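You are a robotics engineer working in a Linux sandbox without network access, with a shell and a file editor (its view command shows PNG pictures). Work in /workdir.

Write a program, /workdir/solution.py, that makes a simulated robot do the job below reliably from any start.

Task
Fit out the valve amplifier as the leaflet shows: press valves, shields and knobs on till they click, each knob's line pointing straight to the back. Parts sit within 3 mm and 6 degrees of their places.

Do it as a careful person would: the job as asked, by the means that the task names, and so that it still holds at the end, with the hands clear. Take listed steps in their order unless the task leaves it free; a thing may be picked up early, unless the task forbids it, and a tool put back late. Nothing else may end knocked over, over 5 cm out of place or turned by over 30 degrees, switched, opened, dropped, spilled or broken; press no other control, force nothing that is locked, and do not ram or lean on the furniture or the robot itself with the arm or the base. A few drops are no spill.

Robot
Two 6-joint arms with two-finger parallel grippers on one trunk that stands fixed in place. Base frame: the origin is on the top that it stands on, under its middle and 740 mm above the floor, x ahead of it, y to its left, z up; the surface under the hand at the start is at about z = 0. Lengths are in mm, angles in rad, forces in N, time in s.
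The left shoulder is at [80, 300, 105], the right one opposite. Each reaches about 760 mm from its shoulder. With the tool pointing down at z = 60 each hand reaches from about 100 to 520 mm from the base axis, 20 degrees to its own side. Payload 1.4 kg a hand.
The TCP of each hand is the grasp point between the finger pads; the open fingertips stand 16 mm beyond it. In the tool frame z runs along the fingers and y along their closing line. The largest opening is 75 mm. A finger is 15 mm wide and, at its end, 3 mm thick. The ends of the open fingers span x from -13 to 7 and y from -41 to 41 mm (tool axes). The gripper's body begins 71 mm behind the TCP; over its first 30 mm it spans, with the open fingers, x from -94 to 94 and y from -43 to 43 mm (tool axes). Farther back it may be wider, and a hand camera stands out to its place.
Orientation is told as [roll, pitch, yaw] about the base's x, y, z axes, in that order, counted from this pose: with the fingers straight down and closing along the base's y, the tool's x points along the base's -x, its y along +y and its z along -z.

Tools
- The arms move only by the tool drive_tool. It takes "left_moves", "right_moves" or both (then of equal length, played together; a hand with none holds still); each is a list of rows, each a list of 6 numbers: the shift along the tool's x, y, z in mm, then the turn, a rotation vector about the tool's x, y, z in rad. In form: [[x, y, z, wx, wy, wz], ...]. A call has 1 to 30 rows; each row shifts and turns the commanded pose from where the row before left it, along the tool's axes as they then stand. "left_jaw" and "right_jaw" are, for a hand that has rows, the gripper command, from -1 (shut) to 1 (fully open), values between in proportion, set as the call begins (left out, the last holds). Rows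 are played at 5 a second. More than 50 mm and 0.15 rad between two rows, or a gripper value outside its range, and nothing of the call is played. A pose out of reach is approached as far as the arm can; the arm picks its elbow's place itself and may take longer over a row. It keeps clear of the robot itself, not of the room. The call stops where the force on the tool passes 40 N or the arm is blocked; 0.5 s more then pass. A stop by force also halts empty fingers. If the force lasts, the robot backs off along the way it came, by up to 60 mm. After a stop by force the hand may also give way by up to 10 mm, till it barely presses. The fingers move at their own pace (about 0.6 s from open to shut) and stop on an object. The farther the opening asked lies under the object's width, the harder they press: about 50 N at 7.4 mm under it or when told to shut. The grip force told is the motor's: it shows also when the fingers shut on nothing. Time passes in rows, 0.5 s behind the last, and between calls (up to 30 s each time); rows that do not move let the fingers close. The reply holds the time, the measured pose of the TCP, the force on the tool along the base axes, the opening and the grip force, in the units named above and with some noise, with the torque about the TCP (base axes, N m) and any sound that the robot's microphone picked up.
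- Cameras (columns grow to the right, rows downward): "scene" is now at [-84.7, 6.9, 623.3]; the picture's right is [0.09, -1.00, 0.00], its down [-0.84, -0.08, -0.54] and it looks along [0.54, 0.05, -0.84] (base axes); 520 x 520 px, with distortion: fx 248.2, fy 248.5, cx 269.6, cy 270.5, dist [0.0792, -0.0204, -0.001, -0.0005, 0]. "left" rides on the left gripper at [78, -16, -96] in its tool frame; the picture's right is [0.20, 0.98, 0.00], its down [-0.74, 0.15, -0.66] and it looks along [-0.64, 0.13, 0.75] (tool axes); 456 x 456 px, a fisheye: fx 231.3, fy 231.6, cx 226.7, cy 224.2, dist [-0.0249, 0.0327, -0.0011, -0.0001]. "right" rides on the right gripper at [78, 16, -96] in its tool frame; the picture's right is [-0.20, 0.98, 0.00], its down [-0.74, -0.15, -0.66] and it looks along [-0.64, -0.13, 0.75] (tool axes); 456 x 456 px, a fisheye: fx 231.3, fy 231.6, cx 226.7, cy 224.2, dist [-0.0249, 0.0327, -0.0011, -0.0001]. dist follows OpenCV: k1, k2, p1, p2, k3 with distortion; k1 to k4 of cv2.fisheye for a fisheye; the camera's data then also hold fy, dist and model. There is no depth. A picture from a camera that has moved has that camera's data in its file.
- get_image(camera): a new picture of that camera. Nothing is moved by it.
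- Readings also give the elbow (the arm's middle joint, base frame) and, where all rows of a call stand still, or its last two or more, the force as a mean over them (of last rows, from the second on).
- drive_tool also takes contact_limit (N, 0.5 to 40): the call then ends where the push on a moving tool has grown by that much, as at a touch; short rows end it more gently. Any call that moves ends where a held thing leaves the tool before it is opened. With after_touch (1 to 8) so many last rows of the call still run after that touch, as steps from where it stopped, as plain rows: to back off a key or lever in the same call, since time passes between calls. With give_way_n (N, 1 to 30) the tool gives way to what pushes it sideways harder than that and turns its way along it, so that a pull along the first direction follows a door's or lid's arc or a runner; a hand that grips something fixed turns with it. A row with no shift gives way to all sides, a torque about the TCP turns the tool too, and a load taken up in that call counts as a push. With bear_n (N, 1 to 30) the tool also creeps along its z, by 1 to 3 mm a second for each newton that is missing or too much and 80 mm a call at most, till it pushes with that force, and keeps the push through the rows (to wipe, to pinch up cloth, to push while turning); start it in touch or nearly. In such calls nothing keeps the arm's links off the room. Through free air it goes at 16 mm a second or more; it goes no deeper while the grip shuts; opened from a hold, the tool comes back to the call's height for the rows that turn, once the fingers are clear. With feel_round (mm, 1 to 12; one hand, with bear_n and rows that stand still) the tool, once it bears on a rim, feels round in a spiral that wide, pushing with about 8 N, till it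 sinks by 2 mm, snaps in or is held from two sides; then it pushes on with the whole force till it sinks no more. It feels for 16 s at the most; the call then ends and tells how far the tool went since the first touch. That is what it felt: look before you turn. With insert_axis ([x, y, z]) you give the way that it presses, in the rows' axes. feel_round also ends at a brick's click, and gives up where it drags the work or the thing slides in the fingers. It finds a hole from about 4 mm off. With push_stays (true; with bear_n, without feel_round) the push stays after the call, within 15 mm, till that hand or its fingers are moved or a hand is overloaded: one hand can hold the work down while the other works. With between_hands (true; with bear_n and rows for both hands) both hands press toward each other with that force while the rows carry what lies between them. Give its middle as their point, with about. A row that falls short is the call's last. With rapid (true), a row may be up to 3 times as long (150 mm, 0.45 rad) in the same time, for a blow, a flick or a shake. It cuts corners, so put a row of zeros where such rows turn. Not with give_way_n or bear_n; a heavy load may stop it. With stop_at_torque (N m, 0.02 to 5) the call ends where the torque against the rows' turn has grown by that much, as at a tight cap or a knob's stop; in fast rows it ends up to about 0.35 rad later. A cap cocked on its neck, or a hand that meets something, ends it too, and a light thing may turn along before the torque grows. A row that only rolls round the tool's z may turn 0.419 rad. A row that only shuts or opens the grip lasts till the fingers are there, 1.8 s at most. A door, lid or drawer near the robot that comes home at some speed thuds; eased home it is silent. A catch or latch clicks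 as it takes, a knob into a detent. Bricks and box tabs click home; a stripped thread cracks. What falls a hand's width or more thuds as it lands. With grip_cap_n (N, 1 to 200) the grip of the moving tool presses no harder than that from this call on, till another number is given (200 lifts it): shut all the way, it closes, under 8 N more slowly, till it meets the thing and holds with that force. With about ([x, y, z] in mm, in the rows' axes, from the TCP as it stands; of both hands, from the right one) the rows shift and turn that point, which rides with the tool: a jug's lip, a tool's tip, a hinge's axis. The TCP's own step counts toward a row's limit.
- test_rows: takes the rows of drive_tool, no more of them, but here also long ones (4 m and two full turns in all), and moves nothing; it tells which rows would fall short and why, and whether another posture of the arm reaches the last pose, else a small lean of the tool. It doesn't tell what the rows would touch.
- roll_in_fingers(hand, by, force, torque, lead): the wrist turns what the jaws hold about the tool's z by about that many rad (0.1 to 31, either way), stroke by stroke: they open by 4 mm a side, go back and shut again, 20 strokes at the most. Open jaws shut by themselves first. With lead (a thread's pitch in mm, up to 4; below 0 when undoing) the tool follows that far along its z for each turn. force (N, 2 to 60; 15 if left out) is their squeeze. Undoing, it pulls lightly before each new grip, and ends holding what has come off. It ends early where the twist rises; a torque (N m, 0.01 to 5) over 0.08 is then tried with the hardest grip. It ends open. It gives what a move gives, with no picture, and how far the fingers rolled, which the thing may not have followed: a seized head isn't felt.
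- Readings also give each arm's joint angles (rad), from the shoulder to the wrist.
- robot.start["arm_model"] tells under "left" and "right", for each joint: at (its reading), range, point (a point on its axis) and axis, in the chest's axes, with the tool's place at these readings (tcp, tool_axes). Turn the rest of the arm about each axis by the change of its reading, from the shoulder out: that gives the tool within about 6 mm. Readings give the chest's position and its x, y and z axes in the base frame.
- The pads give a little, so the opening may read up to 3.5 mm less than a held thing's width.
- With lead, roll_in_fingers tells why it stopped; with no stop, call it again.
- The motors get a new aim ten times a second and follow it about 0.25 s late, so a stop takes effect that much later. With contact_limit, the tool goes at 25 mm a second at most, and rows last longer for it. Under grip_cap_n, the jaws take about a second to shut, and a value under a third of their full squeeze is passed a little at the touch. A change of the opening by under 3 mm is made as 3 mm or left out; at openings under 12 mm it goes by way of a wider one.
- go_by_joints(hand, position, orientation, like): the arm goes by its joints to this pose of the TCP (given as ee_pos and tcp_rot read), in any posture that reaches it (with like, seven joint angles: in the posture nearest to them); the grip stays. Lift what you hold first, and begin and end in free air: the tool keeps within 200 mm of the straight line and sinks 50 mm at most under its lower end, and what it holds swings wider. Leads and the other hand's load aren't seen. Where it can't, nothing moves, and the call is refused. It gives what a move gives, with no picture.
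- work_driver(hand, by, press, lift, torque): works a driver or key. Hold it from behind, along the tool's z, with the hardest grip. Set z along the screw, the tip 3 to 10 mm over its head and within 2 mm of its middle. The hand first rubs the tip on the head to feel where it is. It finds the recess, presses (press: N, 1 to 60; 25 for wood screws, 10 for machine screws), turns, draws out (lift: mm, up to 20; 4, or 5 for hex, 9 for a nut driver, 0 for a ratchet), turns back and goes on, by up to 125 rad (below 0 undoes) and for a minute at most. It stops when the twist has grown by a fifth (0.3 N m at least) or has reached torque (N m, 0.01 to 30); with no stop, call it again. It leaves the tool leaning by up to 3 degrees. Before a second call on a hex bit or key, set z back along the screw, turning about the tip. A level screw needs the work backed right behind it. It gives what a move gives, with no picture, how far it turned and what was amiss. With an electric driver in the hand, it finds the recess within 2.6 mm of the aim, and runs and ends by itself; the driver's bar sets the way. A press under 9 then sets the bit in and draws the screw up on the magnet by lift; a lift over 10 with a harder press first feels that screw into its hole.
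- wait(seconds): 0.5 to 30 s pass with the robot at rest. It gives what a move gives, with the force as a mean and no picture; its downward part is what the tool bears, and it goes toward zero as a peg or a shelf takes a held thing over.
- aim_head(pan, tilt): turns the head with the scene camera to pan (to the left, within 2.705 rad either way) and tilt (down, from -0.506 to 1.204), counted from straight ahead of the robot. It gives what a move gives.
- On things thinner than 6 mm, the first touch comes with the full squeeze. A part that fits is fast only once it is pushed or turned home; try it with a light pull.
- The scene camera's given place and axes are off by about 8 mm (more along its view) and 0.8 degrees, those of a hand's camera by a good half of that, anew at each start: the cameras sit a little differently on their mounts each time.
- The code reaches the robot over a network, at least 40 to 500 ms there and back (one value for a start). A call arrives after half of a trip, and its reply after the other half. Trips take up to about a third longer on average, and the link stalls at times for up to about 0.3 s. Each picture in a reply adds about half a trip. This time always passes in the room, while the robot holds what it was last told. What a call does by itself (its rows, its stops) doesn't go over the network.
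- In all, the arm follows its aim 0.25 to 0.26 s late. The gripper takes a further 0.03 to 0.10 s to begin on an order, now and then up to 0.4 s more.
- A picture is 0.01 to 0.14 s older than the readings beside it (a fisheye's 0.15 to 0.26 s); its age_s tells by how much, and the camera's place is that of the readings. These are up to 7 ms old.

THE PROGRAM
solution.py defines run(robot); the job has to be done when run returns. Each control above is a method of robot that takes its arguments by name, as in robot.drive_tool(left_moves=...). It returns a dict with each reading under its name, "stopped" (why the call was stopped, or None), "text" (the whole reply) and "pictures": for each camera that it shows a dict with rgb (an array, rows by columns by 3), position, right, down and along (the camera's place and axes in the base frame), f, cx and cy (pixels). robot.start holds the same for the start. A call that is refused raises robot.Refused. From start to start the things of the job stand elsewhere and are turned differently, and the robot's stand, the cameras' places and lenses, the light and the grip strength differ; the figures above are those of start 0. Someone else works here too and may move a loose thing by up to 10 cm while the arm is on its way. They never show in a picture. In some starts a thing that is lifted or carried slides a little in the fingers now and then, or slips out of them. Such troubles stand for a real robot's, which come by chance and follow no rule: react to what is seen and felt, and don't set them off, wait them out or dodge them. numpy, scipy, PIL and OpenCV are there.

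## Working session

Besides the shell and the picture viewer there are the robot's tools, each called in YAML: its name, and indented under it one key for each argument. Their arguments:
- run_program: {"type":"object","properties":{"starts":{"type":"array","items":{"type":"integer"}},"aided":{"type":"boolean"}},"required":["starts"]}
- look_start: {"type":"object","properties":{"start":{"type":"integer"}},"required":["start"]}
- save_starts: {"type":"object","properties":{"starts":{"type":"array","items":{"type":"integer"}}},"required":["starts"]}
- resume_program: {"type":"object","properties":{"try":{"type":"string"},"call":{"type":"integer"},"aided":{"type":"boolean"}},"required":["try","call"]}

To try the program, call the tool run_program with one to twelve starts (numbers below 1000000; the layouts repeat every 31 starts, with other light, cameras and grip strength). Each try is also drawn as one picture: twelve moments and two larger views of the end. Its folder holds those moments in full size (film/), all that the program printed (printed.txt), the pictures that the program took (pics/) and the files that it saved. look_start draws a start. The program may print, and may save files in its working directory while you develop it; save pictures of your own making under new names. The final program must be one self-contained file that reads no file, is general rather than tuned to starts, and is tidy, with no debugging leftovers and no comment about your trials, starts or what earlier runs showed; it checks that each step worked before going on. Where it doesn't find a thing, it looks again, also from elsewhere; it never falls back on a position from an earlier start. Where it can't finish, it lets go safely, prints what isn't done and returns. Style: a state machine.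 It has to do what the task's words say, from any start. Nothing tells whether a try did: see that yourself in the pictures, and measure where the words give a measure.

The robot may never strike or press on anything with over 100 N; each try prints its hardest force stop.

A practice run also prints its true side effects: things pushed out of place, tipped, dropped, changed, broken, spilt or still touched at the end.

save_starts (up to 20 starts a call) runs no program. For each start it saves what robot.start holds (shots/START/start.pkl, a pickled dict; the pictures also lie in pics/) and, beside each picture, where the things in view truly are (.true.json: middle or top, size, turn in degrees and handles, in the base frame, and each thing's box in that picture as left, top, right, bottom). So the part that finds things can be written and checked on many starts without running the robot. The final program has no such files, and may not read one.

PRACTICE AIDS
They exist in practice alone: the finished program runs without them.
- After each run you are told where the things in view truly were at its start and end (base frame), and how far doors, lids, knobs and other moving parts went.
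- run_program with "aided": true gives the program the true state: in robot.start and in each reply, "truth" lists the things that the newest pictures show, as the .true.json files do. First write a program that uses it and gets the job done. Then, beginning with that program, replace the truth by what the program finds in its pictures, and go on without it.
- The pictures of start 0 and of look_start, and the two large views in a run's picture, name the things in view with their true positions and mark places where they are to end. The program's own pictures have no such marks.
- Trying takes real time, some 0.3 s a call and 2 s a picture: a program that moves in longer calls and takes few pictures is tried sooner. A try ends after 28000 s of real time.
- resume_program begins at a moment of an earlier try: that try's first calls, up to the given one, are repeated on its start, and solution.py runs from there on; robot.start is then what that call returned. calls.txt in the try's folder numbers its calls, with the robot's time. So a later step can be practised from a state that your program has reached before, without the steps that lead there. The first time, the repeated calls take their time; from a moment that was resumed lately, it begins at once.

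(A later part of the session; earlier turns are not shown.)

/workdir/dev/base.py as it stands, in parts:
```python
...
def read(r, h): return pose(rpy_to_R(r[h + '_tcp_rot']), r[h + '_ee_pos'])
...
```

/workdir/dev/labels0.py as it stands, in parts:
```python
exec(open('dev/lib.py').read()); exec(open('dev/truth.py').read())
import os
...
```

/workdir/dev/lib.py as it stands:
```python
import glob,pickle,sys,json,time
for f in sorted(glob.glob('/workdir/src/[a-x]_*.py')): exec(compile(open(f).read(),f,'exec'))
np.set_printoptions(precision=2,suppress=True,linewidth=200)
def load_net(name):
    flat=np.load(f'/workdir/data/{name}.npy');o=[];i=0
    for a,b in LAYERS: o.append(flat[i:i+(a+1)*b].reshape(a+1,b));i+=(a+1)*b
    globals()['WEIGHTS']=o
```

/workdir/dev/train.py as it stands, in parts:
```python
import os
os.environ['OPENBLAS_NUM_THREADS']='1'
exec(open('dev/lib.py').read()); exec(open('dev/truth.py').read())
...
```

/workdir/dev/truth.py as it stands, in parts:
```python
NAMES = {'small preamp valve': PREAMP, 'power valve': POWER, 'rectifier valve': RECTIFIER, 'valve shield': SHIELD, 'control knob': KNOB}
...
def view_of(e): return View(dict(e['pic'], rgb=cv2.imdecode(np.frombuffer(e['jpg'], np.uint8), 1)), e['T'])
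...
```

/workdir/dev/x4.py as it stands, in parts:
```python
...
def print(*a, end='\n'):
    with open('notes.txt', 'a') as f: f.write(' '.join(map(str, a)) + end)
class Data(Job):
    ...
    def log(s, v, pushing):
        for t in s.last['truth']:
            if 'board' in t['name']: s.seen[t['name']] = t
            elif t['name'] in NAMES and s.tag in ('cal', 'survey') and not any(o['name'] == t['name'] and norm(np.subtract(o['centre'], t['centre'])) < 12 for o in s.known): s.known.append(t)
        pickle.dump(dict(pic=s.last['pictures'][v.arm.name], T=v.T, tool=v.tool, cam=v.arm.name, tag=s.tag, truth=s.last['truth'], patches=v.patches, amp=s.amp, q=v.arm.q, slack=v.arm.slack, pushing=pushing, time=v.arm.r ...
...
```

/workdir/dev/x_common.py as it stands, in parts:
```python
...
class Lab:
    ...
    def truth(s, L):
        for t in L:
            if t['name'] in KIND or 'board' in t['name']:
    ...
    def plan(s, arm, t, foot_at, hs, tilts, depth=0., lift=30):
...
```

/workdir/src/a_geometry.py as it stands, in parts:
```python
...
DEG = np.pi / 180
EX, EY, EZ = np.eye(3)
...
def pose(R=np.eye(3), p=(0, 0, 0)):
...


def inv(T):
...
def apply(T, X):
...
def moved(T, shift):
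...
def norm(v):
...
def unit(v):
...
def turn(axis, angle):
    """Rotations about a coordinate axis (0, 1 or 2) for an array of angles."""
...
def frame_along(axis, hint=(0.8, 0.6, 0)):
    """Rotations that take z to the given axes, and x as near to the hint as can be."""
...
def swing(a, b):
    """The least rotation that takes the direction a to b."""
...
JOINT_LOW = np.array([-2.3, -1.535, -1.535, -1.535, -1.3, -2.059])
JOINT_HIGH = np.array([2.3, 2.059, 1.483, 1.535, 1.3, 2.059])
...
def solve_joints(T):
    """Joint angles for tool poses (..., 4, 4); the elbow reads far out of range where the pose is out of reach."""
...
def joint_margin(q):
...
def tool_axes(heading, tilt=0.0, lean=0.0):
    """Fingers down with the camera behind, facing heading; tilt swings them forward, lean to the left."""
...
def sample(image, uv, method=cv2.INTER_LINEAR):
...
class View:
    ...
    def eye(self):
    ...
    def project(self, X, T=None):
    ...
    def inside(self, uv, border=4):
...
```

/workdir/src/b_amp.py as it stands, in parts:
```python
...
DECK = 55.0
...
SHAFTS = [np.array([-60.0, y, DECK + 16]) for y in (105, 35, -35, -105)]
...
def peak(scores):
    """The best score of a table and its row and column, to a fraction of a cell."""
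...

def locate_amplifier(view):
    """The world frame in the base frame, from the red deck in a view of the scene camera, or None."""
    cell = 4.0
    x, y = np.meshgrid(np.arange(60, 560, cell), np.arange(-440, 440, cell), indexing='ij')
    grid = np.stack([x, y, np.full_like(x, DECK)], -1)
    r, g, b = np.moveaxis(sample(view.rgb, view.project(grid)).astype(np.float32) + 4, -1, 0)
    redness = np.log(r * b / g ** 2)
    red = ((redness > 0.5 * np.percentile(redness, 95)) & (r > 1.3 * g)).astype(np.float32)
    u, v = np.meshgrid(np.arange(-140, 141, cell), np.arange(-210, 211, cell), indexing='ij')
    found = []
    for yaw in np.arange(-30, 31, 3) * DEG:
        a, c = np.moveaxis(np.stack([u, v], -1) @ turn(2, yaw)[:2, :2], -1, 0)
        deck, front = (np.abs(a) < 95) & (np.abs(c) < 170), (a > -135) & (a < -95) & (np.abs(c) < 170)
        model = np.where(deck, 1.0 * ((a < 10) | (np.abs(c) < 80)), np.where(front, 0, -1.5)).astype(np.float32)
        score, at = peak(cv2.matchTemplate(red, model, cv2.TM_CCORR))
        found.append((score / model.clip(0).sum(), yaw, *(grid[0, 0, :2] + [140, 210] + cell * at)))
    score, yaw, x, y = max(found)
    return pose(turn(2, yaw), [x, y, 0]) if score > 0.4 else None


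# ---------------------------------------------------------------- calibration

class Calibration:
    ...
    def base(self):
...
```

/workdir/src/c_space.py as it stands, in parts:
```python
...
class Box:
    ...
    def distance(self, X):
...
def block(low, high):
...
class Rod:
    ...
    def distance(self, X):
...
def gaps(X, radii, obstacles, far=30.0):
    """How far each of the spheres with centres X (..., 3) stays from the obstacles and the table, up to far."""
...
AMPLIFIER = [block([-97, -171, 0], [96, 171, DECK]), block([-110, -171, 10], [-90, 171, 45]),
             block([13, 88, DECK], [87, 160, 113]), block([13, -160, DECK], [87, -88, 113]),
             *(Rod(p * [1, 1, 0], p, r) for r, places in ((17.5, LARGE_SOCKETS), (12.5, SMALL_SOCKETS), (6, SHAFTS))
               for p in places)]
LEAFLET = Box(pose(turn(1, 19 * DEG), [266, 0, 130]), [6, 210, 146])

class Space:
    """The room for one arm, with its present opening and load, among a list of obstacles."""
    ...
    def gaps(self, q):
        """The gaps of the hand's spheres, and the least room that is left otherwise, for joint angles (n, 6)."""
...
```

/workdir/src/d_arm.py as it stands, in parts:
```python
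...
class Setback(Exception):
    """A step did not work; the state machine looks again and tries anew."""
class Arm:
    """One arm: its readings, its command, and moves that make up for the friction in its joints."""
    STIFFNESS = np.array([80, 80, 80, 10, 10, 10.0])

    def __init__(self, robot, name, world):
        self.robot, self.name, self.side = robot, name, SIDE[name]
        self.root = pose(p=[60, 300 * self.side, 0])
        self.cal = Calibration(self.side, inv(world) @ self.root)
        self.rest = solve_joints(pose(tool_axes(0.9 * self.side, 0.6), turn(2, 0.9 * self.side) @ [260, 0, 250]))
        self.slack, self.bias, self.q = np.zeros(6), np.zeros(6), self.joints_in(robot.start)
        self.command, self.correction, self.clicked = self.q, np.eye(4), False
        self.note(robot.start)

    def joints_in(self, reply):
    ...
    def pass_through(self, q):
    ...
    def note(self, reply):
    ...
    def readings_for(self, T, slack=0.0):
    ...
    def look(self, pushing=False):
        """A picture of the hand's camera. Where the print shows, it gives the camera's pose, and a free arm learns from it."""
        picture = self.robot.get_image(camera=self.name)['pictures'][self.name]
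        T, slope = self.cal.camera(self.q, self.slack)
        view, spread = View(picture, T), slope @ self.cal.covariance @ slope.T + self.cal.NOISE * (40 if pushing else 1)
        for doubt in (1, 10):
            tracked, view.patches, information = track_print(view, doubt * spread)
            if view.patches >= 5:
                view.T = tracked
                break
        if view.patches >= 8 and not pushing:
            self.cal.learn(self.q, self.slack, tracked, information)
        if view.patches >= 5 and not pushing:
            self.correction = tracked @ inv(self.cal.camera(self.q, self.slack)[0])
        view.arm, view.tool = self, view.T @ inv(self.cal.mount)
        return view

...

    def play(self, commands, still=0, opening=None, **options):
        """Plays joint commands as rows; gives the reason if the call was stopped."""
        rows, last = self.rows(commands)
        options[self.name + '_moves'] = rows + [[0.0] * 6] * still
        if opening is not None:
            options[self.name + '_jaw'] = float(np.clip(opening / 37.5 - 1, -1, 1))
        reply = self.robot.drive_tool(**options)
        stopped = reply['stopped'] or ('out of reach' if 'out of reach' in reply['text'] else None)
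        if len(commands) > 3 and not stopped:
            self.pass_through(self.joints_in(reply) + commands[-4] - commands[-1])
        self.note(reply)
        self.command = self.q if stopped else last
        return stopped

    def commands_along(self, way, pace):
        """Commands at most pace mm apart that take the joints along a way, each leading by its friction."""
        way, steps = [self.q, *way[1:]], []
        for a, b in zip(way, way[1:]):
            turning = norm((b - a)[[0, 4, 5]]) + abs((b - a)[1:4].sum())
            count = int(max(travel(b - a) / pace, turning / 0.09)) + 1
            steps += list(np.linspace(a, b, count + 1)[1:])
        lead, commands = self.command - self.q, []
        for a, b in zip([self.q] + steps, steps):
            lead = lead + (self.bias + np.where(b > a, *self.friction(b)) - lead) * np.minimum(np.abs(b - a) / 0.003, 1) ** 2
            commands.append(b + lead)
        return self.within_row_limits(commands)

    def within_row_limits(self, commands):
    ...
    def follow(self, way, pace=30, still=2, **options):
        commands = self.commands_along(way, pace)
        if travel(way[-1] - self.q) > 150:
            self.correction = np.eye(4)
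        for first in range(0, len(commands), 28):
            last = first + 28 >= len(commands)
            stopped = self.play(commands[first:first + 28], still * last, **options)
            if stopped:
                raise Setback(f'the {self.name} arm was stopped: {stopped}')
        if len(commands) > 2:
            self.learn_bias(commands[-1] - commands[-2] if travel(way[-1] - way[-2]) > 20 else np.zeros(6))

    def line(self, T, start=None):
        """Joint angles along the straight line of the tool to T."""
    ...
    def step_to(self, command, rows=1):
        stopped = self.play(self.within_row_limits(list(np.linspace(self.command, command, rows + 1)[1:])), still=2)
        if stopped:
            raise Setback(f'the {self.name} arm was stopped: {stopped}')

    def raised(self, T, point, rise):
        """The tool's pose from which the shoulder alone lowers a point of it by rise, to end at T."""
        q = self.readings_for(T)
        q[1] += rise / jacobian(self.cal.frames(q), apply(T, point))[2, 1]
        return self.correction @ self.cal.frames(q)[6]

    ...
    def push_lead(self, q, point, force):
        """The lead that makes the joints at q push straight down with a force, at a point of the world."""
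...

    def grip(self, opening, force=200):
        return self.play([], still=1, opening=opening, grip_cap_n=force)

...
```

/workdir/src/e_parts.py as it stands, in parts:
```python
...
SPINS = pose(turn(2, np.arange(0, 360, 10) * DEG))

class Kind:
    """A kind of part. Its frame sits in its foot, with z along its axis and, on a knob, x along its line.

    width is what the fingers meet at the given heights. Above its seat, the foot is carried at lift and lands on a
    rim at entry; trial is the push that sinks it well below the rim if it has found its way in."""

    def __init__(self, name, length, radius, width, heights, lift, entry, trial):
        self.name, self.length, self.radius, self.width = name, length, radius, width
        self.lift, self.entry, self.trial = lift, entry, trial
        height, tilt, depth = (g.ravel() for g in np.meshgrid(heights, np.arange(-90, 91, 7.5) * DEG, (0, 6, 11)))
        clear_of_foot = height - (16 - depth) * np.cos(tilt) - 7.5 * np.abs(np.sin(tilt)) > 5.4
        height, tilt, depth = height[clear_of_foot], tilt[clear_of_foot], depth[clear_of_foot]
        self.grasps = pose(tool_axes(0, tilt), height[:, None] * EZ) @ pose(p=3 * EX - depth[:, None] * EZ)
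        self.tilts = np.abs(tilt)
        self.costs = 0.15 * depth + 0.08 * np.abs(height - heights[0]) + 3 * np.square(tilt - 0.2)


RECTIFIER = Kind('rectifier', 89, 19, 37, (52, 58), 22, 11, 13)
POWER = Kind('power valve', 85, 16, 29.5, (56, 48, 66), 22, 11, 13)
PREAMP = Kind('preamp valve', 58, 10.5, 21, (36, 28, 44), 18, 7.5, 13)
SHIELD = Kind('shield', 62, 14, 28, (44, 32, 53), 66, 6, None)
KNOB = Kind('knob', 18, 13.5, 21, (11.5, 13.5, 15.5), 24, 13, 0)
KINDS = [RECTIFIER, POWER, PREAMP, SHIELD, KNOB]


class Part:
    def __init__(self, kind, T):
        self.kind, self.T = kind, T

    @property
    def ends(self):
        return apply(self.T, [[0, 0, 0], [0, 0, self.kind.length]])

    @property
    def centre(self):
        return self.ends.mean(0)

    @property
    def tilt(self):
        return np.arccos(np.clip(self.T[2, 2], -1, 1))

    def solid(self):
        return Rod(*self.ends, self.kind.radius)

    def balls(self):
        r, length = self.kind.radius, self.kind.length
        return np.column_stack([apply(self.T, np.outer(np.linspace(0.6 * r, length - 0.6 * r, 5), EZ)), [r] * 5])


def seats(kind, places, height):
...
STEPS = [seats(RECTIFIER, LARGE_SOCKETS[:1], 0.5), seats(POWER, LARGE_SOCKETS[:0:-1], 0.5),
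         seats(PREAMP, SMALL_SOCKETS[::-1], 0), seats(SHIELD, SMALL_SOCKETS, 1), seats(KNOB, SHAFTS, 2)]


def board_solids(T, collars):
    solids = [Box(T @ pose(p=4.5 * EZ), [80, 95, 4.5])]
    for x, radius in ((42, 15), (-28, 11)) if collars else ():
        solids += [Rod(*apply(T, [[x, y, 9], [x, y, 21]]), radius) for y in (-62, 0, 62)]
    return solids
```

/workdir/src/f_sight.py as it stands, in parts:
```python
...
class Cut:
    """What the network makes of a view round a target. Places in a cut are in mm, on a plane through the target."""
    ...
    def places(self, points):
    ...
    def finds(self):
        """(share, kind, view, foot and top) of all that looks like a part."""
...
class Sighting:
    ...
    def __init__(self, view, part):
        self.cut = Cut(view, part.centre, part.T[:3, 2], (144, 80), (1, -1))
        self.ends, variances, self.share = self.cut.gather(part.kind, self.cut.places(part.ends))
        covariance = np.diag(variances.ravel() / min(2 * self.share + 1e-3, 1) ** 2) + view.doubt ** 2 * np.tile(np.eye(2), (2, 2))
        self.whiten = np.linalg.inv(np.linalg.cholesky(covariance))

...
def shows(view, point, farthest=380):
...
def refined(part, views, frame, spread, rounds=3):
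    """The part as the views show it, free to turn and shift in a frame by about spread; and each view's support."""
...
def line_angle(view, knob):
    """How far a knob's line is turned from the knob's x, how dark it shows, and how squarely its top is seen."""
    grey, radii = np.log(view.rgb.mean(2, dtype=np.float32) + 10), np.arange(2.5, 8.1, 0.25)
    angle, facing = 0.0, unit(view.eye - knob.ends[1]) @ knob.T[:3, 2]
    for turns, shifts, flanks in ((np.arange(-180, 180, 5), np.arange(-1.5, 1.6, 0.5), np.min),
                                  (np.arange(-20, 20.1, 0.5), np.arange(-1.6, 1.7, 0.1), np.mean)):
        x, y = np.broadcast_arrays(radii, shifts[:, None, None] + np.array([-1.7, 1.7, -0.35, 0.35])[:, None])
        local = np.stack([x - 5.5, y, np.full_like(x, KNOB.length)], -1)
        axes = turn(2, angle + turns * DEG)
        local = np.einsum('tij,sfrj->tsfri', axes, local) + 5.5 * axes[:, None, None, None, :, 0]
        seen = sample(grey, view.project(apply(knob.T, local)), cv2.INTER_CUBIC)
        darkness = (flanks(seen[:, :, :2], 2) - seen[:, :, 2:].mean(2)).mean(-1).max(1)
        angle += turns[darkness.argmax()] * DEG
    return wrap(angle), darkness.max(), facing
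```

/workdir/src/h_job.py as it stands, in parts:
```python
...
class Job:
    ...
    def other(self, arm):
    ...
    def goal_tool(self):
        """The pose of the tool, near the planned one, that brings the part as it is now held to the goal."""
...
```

```bash
cd /workdir; cp -r src src_v0; python3 - <<'E'
s=open('src/e_parts.py').read()
a=s.index('class Kind');b=s.index('class Part')
s=s[:a]+'''class Kind:
    """A kind of part. Its frame sits in its foot, with z along its axis and, on a knob, x along its line.

    width is what the fingers meet at the given heights. Above its seat, the foot is carried at lift and lands on a
    rim at entry. A push of trial sinks it well below the rim if it has found its way in; one of snap takes it home."""

    def __init__(self, name, length, radius, width, heights, lift, entry, trial, snap):
        self.name, self.length, self.radius, self.width = name, length, radius, width
        self.lift, self.entry, self.trial, self.snap = lift, entry, trial, snap
        height, tilt, depth = (g.ravel() for g in np.meshgrid(heights, np.arange(-180, 180, 7.5) * DEG, (0, 6, 11)))
        self.grasps = pose(tool_axes(0, tilt), height[:, None] * EZ) @ pose(p=3 * EX - depth[:, None] * EZ)
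        self.fitting = (height - (16 - depth) * np.cos(tilt) - 7.5 * np.abs(np.sin(tilt)) > 5.4) & (np.abs(tilt) < 68 * DEG)
        self.costs = 0.15 * depth + 0.08 * np.abs(height - heights[0]) + 3 * np.square(tilt - 0.1).clip(max=1)


RECTIFIER = Kind('rectifier', 89, 19, 37, (52, 58), 22, 11, 13, 27)
POWER = Kind('power valve', 85, 16, 29.5, (56, 48, 66), 22, 11, 13, 27)
PREAMP = Kind('preamp valve', 58, 10.5, 21, (36, 28, 44), 18, 7.5, 13, 20)
SHIELD = Kind('shield', 62, 14, 28, (44, 32, 53), 66, 6, 0, 32)
KNOB = Kind('knob', 18, 13.5, 21, (11.5, 13.5, 15.5), 24, 13, 0, 25)
KINDS = [RECTIFIER, POWER, PREAMP, SHIELD, KNOB]


'''+s[b:s.index('def board_solids')].rstrip()+'\n'
s=s.replace('''        self.kind, self.T = kind, T

''','''        self.kind, self.T, self.tries = kind, T, 0

    @property
    def axis(self):
        return self.T[:3, 2]

''').replace('''    def solid(self):''','''    def placed(self, centre, axis):
        R = swing(self.axis, axis) @ self.T[:3, :3]
        return Part(self.kind, pose(R, centre - self.kind.length / 2 * axis))

    def stands_at(self, seat):
        return self.kind is seat.kind and self.tilt < 15 * DEG and norm((self.ends[0] - seat.ends[0])[:2]) < 6

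    def solid(self):''')
s=s.replace("seats(KNOB, SHAFTS, 2)]\n","seats(KNOB, SHAFTS, 2)]\nSEATS = [seat for step in STEPS for seat in step]\n")
open('src/e_parts.py','w').write(s)

s=open('src/b_amp.py').read()
a=s.index('def locate_amplifier');b=s.index('# ---------------------------------------------------------------- calibration')
s=s[:a]+'''def level_grid(low, high, cell, height):
    x, y = np.meshgrid(*(np.arange(a, b + 1, cell) for a, b in zip(low, high)), indexing='ij')
    return np.stack([x, y, np.full(x.shape, height)], -1)


def best_outline(image, grid, outline, half, yaws):
    """The score and the level pose at which outline(x, y), a table of weights, fits an image on a grid best."""
    cell, found = grid[1, 0, 0] - grid[0, 0, 0], []
    for yaw in yaws * DEG:
        model = outline(*np.moveaxis(level_grid(-half, half, cell, 0) @ turn(2, yaw), -1, 0)[:2]).astype(np.float32)
        score, at = peak(cv2.matchTemplate(image.astype(np.float32), model, cv2.TM_CCORR))
        found.append((score / model.clip(0).sum(), yaw, *(grid[0, 0, :2] + half + cell * at)))
    score, yaw, x, y = max(found)
    return score, pose(turn(2, yaw), [x, y, 0])


def locate_amplifier(view):
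    """The world frame in the base frame, from the red deck in a view of the scene camera, or None."""
    def outline(x, y):
        deck, front = (np.abs(x) < 95) & (np.abs(y) < 170), (x > -135) & (x < -95) & (np.abs(y) < 170)
        return np.where(deck, 1.0 * ((x < 10) | (np.abs(y) < 80)), np.where(front, 0, -1.5))

    grid = level_grid((60, -440), (560, 440), 4.0, DECK)
    r, g, b = np.moveaxis(sample(view.rgb, view.project(grid)).astype(np.float32) + 4, -1, 0)
    redness = np.log(r * b / g ** 2)
    red = (redness > 0.5 * np.percentile(redness, 95)) & (r > 1.3 * g)
    score, world = best_outline(red, grid, outline, np.array([140, 210]), np.arange(-30, 31, 3))
    return world if score > 0.4 else None


'''+s[b:]
open('src/b_amp.py','w').write(s)

s=open('src/c_space.py').read()
s=s.replace("LEAFLET = Box(pose(turn(1, 19 * DEG), [266, 0, 130]), [6, 210, 146])","""LEAFLET = Box(pose(turn(1, 19 * DEG), [266, 0, 130]), [6, 300, 146])
LEADS = [block([120, -535, 0], [197, -406, 14]), block([-35, -535, 0], [120, -410, 4])]""")
open('src/c_space.py','w').write(s)

s=open('src/d_arm.py').read()
a=s.index('    def play(');b=s.index('    def commands_along')
s=s[:a]+'''    def play(self, commands, still=0, opening=None, **options):
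        """Plays joint commands as rows, then some rows that stand still."""
        if opening is not None:
            options[self.name + '_jaw'] = float(np.clip(opening / 37.5 - 1, -1, 1))
        while True:
            batch, commands = commands[:28], commands[28:]
            rows, last = self.rows(batch)
            reply = self.robot.drive_tool(**options, **{self.name + '_moves': rows + [[0.0] * 6] * still * (not commands)})
            stopped = reply['stopped'] or 'out of reach' in reply['text'] and 'out of reach'
            if len(batch) > 3 and not stopped:
                self.pass_through(self.joints_in(reply) + batch[-4] - batch[-1])
            self.note(reply)
            self.command = self.q if stopped else last
            if stopped:
                raise Setback(f'the {self.name} arm was stopped: {stopped}')
            if not commands:
                return

'''+s[b:]
a=s.index('        for first in range(0, len(commands), 28)');b=s.index('        if len(commands) > 2:')
s=s[:a]+'        self.play(commands, still, **options)\n'+s[b:]
a=s.index("        stopped = self.play(self.within");b=s.index("    def raised")
s=s[:a]+"        self.play(self.within_row_limits(list(np.linspace(self.command, command, rows + 1)[1:])), still=2)\n\n"+s[b:]
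s=s.replace("        return self.play([], still=1","        self.play([], still=1")
s=s.replace("    def grip(self","""    def push_limit(self, q, point):
        \"\"\"The hardest push that the joints at q can lead by.\"\"\"
        lead = self.push_lead(q, point, 1.0)
        spare = np.where(lead > 0, JOINT_HIGH - q, q - JOINT_LOW) - 0.04
        return (spare.clip(0, self.MOST_LEAD) / (np.abs(lead) + 1e-9)).min(-1)

    def grip(self""").replace("10, 10, 10.0])\n","10, 10, 10.0])\n    MOST_LEAD = 0.26\n")
s=s.replace("        view.arm, view.tool = self, view.T @ inv(self.cal.mount)\n","        view.arm, view.tool, view.doubt = self, view.T @ inv(self.cal.mount), 0.35 if view.patches >= 8 else 1.5\n")
open('src/d_arm.py','w').write(s)
s=open('src/f_sight.py').read().replace("part.T[:3, 2]","part.axis").replace("knob.T[:3, 2]","knob.axis");open('src/f_sight.py','w').write(s)
E
cat > src/f_table.py <<'E'


# ---------------------------------------------------------------- what is on the table

BOARD, BOARD_HALF = 9.0, np.array([80, 95])
COLLARS = [(np.array([x, y, BOARD]), radius) for x, radius in ((42, 15), (-28, 11)) for y in (-62, 0, 62)]
TILES = level_grid((-165, -440), (165, 440), 110, 0.0).reshape(-1, 3)
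# Where parts that haven't been found yet may be.
UNSEEN = [block([-200, -480, 0], [200, 450, 64]), block([-85, 195, 0], [85, 395, 100]), block([-97, -171, 0], [96, 171, 95])]


def locate_board(views, side):
    """The pose of the wooden board on one side of the amplifier, or None."""
    def outline(x, y):
        outside = np.maximum(np.abs(x) - BOARD_HALF[0], np.abs(y) - BOARD_HALF[1])
        return np.sign(-outside) * (np.abs(outside) < 10)

    grid, total, weights = level_grid((-150, 295 * side - 160), (150, 295 * side + 160), 2.0, BOARD), 0, 1e-9
    for view in views:
        pixels = view.project(grid)
        r, g, b = np.moveaxis(np.log(sample(view.rgb, pixels) + np.float32(4)), -1, 0)
        weight = view.inside(pixels) * (g > view.level - 0.6) * (r - g < 0.65) * unit(view.eye - grid)[..., 2] ** 8
        total, weights = total + weight * (r - g), weights + weight
    score, T = best_outline(total / weights, grid, outline, BOARD_HALF + 26, np.arange(-12, 12.1, 1))
    return T if score > 0.15 else None


class Table:
    """What is known of the things round the amplifier."""

    def __init__(self, world):
        self.fixed = AMPLIFIER + LEADS + [LEAFLET, Rod(*apply(inv(world), [[-15, 0, 0], [-85, 0, 620]]), 45)]
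        self.boards, self.loose, self.fitted = {}, [], []

    def solids(self, but=None):
        solids = self.fixed + [part.solid() for part in self.loose + self.fitted if part is not but]
        for side, T in self.boards.items():
            solids.append(Box(T @ pose(p=BOARD / 2 * EZ), [*BOARD_HALF, BOARD / 2]))
            solids += [Rod(*apply(T, [at, at + 12 * EZ]), radius) for at, radius in COLLARS if side > 0]
        return solids

    def ground(self, point):
        if (np.abs(point[:2]) < [96, 171]).all():
            return DECK
        return BOARD * any((np.abs(apply(inv(T), point)[:2]) < BOARD_HALF).all() for T in self.boards.values())

    def lacking(self, kind):
        return sum(seat.kind is kind for seat in SEATS) - sum(part.kind is kind for part in self.loose + self.fitted)

    def guesses(self, kind, view, ends):
        """The part standing and lying on what is under it, from where one view shows its ends."""
        rays = ends - view.eye
        for standing, height in ((True, kind.length / 2), (False, kind.radius)):
            for floor in (DECK, BOARD, 0.0):
                foot, top = view.eye + rays * (floor + height - view.eye[2]) / np.minimum(rays[:, 2:], -1)
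                centre = view.eye + rays.sum(0) * (floor + height - view.eye[2]) / min(rays[:, 2].sum(), -1)
                if self.ground(centre) >= floor:
                    yield Part(kind, np.eye(4)).placed(centre, EZ if standing else unit(top - foot))
                    break

    def settled(self, part, views):
        """The part as the views show it, and their support; one that is nearly upright or level rests just so."""
        part, support = refined(part, views, pose(p=part.centre), (25, 25, 25, 10, 10, 10), 4)
        kind, floor = part.kind, self.ground(part.centre)
        if part.tilt < 13 * DEG:
            axis, height = EZ, floor + kind.length / 2
        elif abs(part.axis[2]) < 0.1 and kind is not KNOB:
            axis, height = unit(part.axis * [1, 1, 0]), floor + kind.radius
        else:
            return part, support
        if floor < DECK and abs(part.centre[2] - height) < 7:
            part = part.placed([*part.centre[:2], height], axis)
            return refined(part, views, pose(p=part.centre), (0.05, 0.05, 10, 5, 5, 0.05), 1)
        return part, support

    def either_way(self, part, views):
        """Like settled, but a part that isn't upright is also tried end for end."""
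        ways = [self.settled(part, views)]
        if ways[0][0].tilt > 40 * DEG:
            part = ways[0][0]
            ways.append(self.settled(Part(part.kind, part.T @ pose(turn(0, np.pi), part.kind.length * EZ)), views))
        return max(ways, key=lambda way: way[1].sum())

    def finds_in(self, view):
        for tile in TILES:
            target = tile + (self.ground(tile) + 25) * EZ
            if shows(view, target, 310):
                for up in frame_along(unit(target - view.eye), EZ) @ turn(2, np.arange(0, 360, 30) * DEG) @ EX:
                    yield from Cut(view, target, up, (192, 192)).finds()

    def find_parts(self, finds, views):
        """Adds those of the parts that are still lacking which several of the views agree on."""
        found = []
        for _, kind, view, ends in sorted(finds, key=lambda find: -find[0]):
            middle, known = unit(ends.mean(0) - view.eye), self.loose + self.fitted + [part for _, part in found]
            if self.lacking(kind) and not any(
                    part.kind is kind and norm(np.cross(part.centre - view.eye, middle)) < kind.radius for part in known):
                for guess in self.guesses(kind, view, ends):
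                    near = sorted((v for v in views if shows(v, guess.centre)), key=lambda v: norm(v.eye - guess.centre))[:6]
                    part, support = self.either_way(guess, near)
                    if np.sort(support)[:-1].sum() > 0.4 and -5 < part.centre[2] - self.ground(part.centre) < 65:
                        found.append((support.sum() / (len(support) + 3), part))
        for _, part in sorted(found, key=lambda pair: -pair[0]):
            if self.lacking(part.kind) and all(other.solid().distance(part.centre) > 3 for other in self.loose + self.fitted
                                               if (other.kind, part.kind) != (PREAMP, SHIELD)):
                self.loose.append(part)
E
cat data/net0.log | tail -3
```

```text
8000 338s ce 0.408 err 2.30 pooled [1.44 2.37 1.69 2.62]
9000 376s ce 0.405 err 2.30 pooled [1.43 2.34 1.73 2.65]
10000 417s ce 0.421 err 2.33 pooled [1.47 2.49 1.72 2.62]
```

```bash
cd /workdir; cat > src/g_plan.py <<'E'


# ---------------------------------------------------------------- planning

BACK_OFF = 48.0
HARDEST_PUSH = 34.0
COST_OF_REGRASP = 9.0


def backed(T, distance=BACK_OFF):
    return T @ pose(p=-distance * EZ)


def room_at(space, tool, lift):
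    """For tool poses (n, 4, 4): about the least room in mm, up to 9, while the hand comes, goes and lifts."""
    arm, least = space.arm, np.zeros(len(tool))
    left = np.flatnonzero(tool[:, 2, 2] < 0)
    left = left[joint_margin(solve_joints(inv(arm.cal.base) @ tool[left])) > 0]
    least[left] = 9
    for T in (tool, backed(tool), backed(tool, 20), moved(tool, lift * EZ), moved(tool, lift / 2 * EZ)):
        if len(left):
            q = arm.readings_for(T[left])
            hand, room = space.gaps(q)
            hand = (hand + 3 * (space.hand[:, 3] < 3.2)).min(1)
            least[left] = np.min([least[left], 100 * (joint_margin(q) - 0.04), hand, room], 0)
            left = left[least[left] > 0]
    return least


class Plan:
    """An arm takes a part with a grasp (the tool in the part's frame) to a goal, its seat or a resting place."""

    def __init__(self, cost, arm, part, grasp, goal, goal_grasp, opening):
        self.cost, self.arm, self.part, self.grasp, self.opening = cost, arm, part, grasp, opening
        self.goal, self.goal_tool = goal, goal.T @ goal_grasp

    @property
    def seat(self):
        return self.goal if self.goal in SEATS else None


class Planner:
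    """Plans for one part, with the fingers opened by play more than its width; surroundings(arm) lists the obstacles."""

    def __init__(self, arms, surroundings, part, play, rng):
        self.arms, self.part, self.kind, self.rng = arms, part, part.kind, rng
        self.grasps, self.opening, self.tables = SPINS @ self.kind.grasps[:, None], self.kind.width + play, {}
        self.spaces = {arm: Space(arm, surroundings(arm), self.opening) for arm in arms}

    def costs(self, arm, place, grasps):
        """What it costs to hold the part at a place with each of the grasps: for lack of room, and of strength at a seat."""
        tool, seated = (place.T @ grasps).reshape(-1, 4, 4), place in SEATS
        room = room_at(self.spaces[arm], tool, self.kind.lift if seated else 24)
        costs = np.where(room > 0, 14 / (room.clip(0) + 1), np.inf)
        if seated and (room > 0).any():
            q, foot = arm.readings_for(tool[room > 0]), place.ends[0]
            limit, least = arm.push_limit(q, foot), self.kind.snap if self.part.stands_at(place) else self.kind.trial
            costs[room > 0] += np.where(limit < least, np.inf, COST_OF_REGRASP * (limit < self.kind.snap)) \
                + 8 * np.abs(arm.push_lead(q, foot, self.kind.snap)[:, 4:]).sum(1).clip(max=0.2)
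        return costs.reshape(grasps.shape[:-2])

    def table(self, arm, place, wanted):
        """Costs by grasp and by spin about the part's axis; infinite for grasps that aren't wanted."""
        if (arm, place) not in self.tables:
            self.tables[arm, place] = np.full(self.grasps.shape[:2], np.nan)
        table = self.tables[arm, place]
        new = wanted & np.isnan(table[:, 0])
        table[new] = self.costs(arm, place, self.grasps[new])
        return np.where(wanted[:, None], table, np.inf)

    def leg(self, arm, part, goal):
        """The best plan with one grasp at both places. The spin is kept for a knob's seat and for a part that is there."""
        seated = goal in SEATS
        start = self.table(arm, part, self.kind.fitting | (not seated))
        end = self.table(arm, goal, np.isfinite(start).any(1))
        keyed = seated and (self.kind is KNOB or part.stands_at(goal))
        total = start + (end if keyed else end.min(1, keepdims=True)) + self.kind.costs[:, None]
        grasp, spin = np.unravel_index(total.argmin(), total.shape)
        return Plan(total[grasp, spin] + norm(part.centre - arm.cal.base[:3, 3]) / 100, arm, part, self.grasps[grasp, spin],
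                    goal, self.grasps[grasp, spin if keyed else end[grasp].argmin()], self.opening)

    def direct(self, seats, part=None):
        """The best plan to one of the seats, of which the first are preferred."""
        plans = [(self.leg(arm, part or self.part, seat), k) for k, seat in enumerate(seats) for arm in self.arms]
        return min(plans, key=lambda pair: pair[0].cost + 2 * pair[1])[0]

    def resting_places(self, arm, count):
        """Free places on the table, with the part upright if it can stand, else lying."""
        kind, rng, obstacles = self.kind, self.rng, self.spaces[arm].obstacles
        tilts = [90] if kind not in (SHIELD, KNOB) else [0, 0, 0, 90] if kind is SHIELD else [0, 0, 30, 30, 90]
        for _ in range(40 * count):
            spot = arm.cal.base[:3, 3] * [1, 1, 0] + turn(2, rng.uniform(-1.6, 1.6)) @ [rng.uniform(150, 430), 0, 0]
            tilt = rng.choice(tilts) * DEG
            place = Part(kind, pose(turn(2, rng.uniform(-np.pi, np.pi)) @ turn(1, tilt), spot + kind.radius * np.sin(tilt) * EZ))
            if np.abs(place.ends[:, 1]).max() < 385 and place.ends[:, 0].max() < 195 and \
                    gaps(place.ends * [1, 1, 0] + 45 * EZ, 0, obstacles, 60).min() > 35 and \
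                    all(o.distance(place.ends).min() > kind.radius + 16 for o in obstacles):
                yield place
                count -= 1
                if not count:
                    return

    def by_way_of_rest(self, seats, count, enough):
        """The first leg of the best way over a resting place, with the cost of the whole way; or None."""
        best = None
        usable = [arm for arm in self.arms if np.isfinite(self.table(arm, self.part, self.kind.fitting | True)).any()]
        for arm in usable:
            for place in self.resting_places(arm, count):
                first = self.leg(arm, self.part, place)
                if first.cost + 5 < (best.cost if best else np.inf):
                    onward = self.direct(seats, place).cost if seats else 0
                    first.cost += min(onward, 60 + 10 * place.tilt + norm(place.centre) / 50) - 5
                    best = min(first, best or first, key=lambda plan: plan.cost)
                    if best.cost < enough:
                        return best
        return best

    def onward(self, plan, grasp, goals):
        """The plan anew for the part as it is now held, to the first of the goals that it can be brought to; or None."""
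        for goal in goals:
            grasps = (SPINS[:1] if self.kind is KNOB and goal in SEATS else SPINS) @ grasp
            likeness = ((goal.T @ grasps)[:, :3, :3] * plan.goal_tool[:3, :3]).sum((1, 2))
            costs = self.costs(plan.arm, goal, grasps) + 6 * np.sqrt((3 - likeness).clip(0))
            if np.isfinite(costs).any():
                return Plan(costs.min(), plan.arm, plan.part, grasp, goal, grasps[costs.argmin()], plan.opening)
        return None


E
sed -n '/^def viewpoints/,$p' src_v0/g_plan.py >> src/g_plan.py
cat > dev/t_find.py <<'E'
import os;os.environ['OPENBLAS_NUM_THREADS']='1'
exec(open('dev/lib.py').read()); exec(open('dev/truth.py').read());load_net(sys.argv[1])
for f in sys.argv[2:]:
    L=[e for e in pickle.load(open(f,'rb')) if e['tag'] in('survey','inspect','cal')];amp=L[0]['amp'];T=[];B={}
    for e in L[::-1]:
        for t in e['truth']:
            if t['name'] in NAMES and not any(o['name']==t['name'] and norm(np.subtract(o['centre'],t['centre']))<15 for o in T): T.append(t)
            if 'board' in t['name']: B[1. if 'valve' in t['name'] else -1.]=t
    V=[]
    for e in L:
        if e['tag']=='survey': v=view_of(e);v.doubt=.35 if e['patches']>=8 else 1.5;V.append(v)
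    if len(V)<12: continue
    t0=time.time();tb=Table(pose(p=amp));o=f[9:-4]+' '
    for s in(1.,-1.):
        b=locate_board(V,s)
        if b is None: o+='NOBOARD ';continue
        tb.boards[s]=b;o+=f"b{(b[:2,3]-(B[s]['centre']-amp)[:2]).round()}{np.arctan2(b[1,0],b[0,0])/DEG-B[s]['yaw']-90:.0f} "
    F=[x for v in V for x in tb.finds_in(v)];t1=time.time();tb.find_parts(F,V);o+=f'{len(F)} finds {t1-t0:.0f}+{time.time()-t1:.0f}s';E=[]
    for p in tb.loose:
        t=min((t for t in T if NAMES[t['name']] is p.kind),key=lambda t:norm(t['centre']-amp-p.centre),default=None);d=p.centre-(t['centre']-amp) if t else np.ones(3)*99
        if norm(d)>6 or abs(p.tilt/DEG-t['tilt'])>8: o+=f" [{p.kind.name} {p.centre.round()} d{d.round()} tilt {p.tilt/DEG:.0f}/{t and t['tilt']}]"
        if norm(d)<15: T.remove(t);E.append(d)
    print(o,'rms',np.sqrt(np.square(E).mean(0)),'MISSED',[(t['name'],t['centre']-amp,t['tilt']) for t in T],flush=True)
    pickle.dump((amp,tb.boards,[(KINDS.index(p.kind),p.T) for p in tb.loose]),open('data/found_'+f[9:],'wb'))
E
sleep 500; tail -3 data/net0.log
```

```text
20000 838s ce 0.319 err 1.97 pooled [1.25 1.99 1.49 2.27]
21000 884s ce 0.325 err 1.96 pooled [1.26 1.96 1.51 2.33]
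22000 922s ce 0.316 err 1.92 pooled [1.24 1.91 1.48 2.2 ]
```

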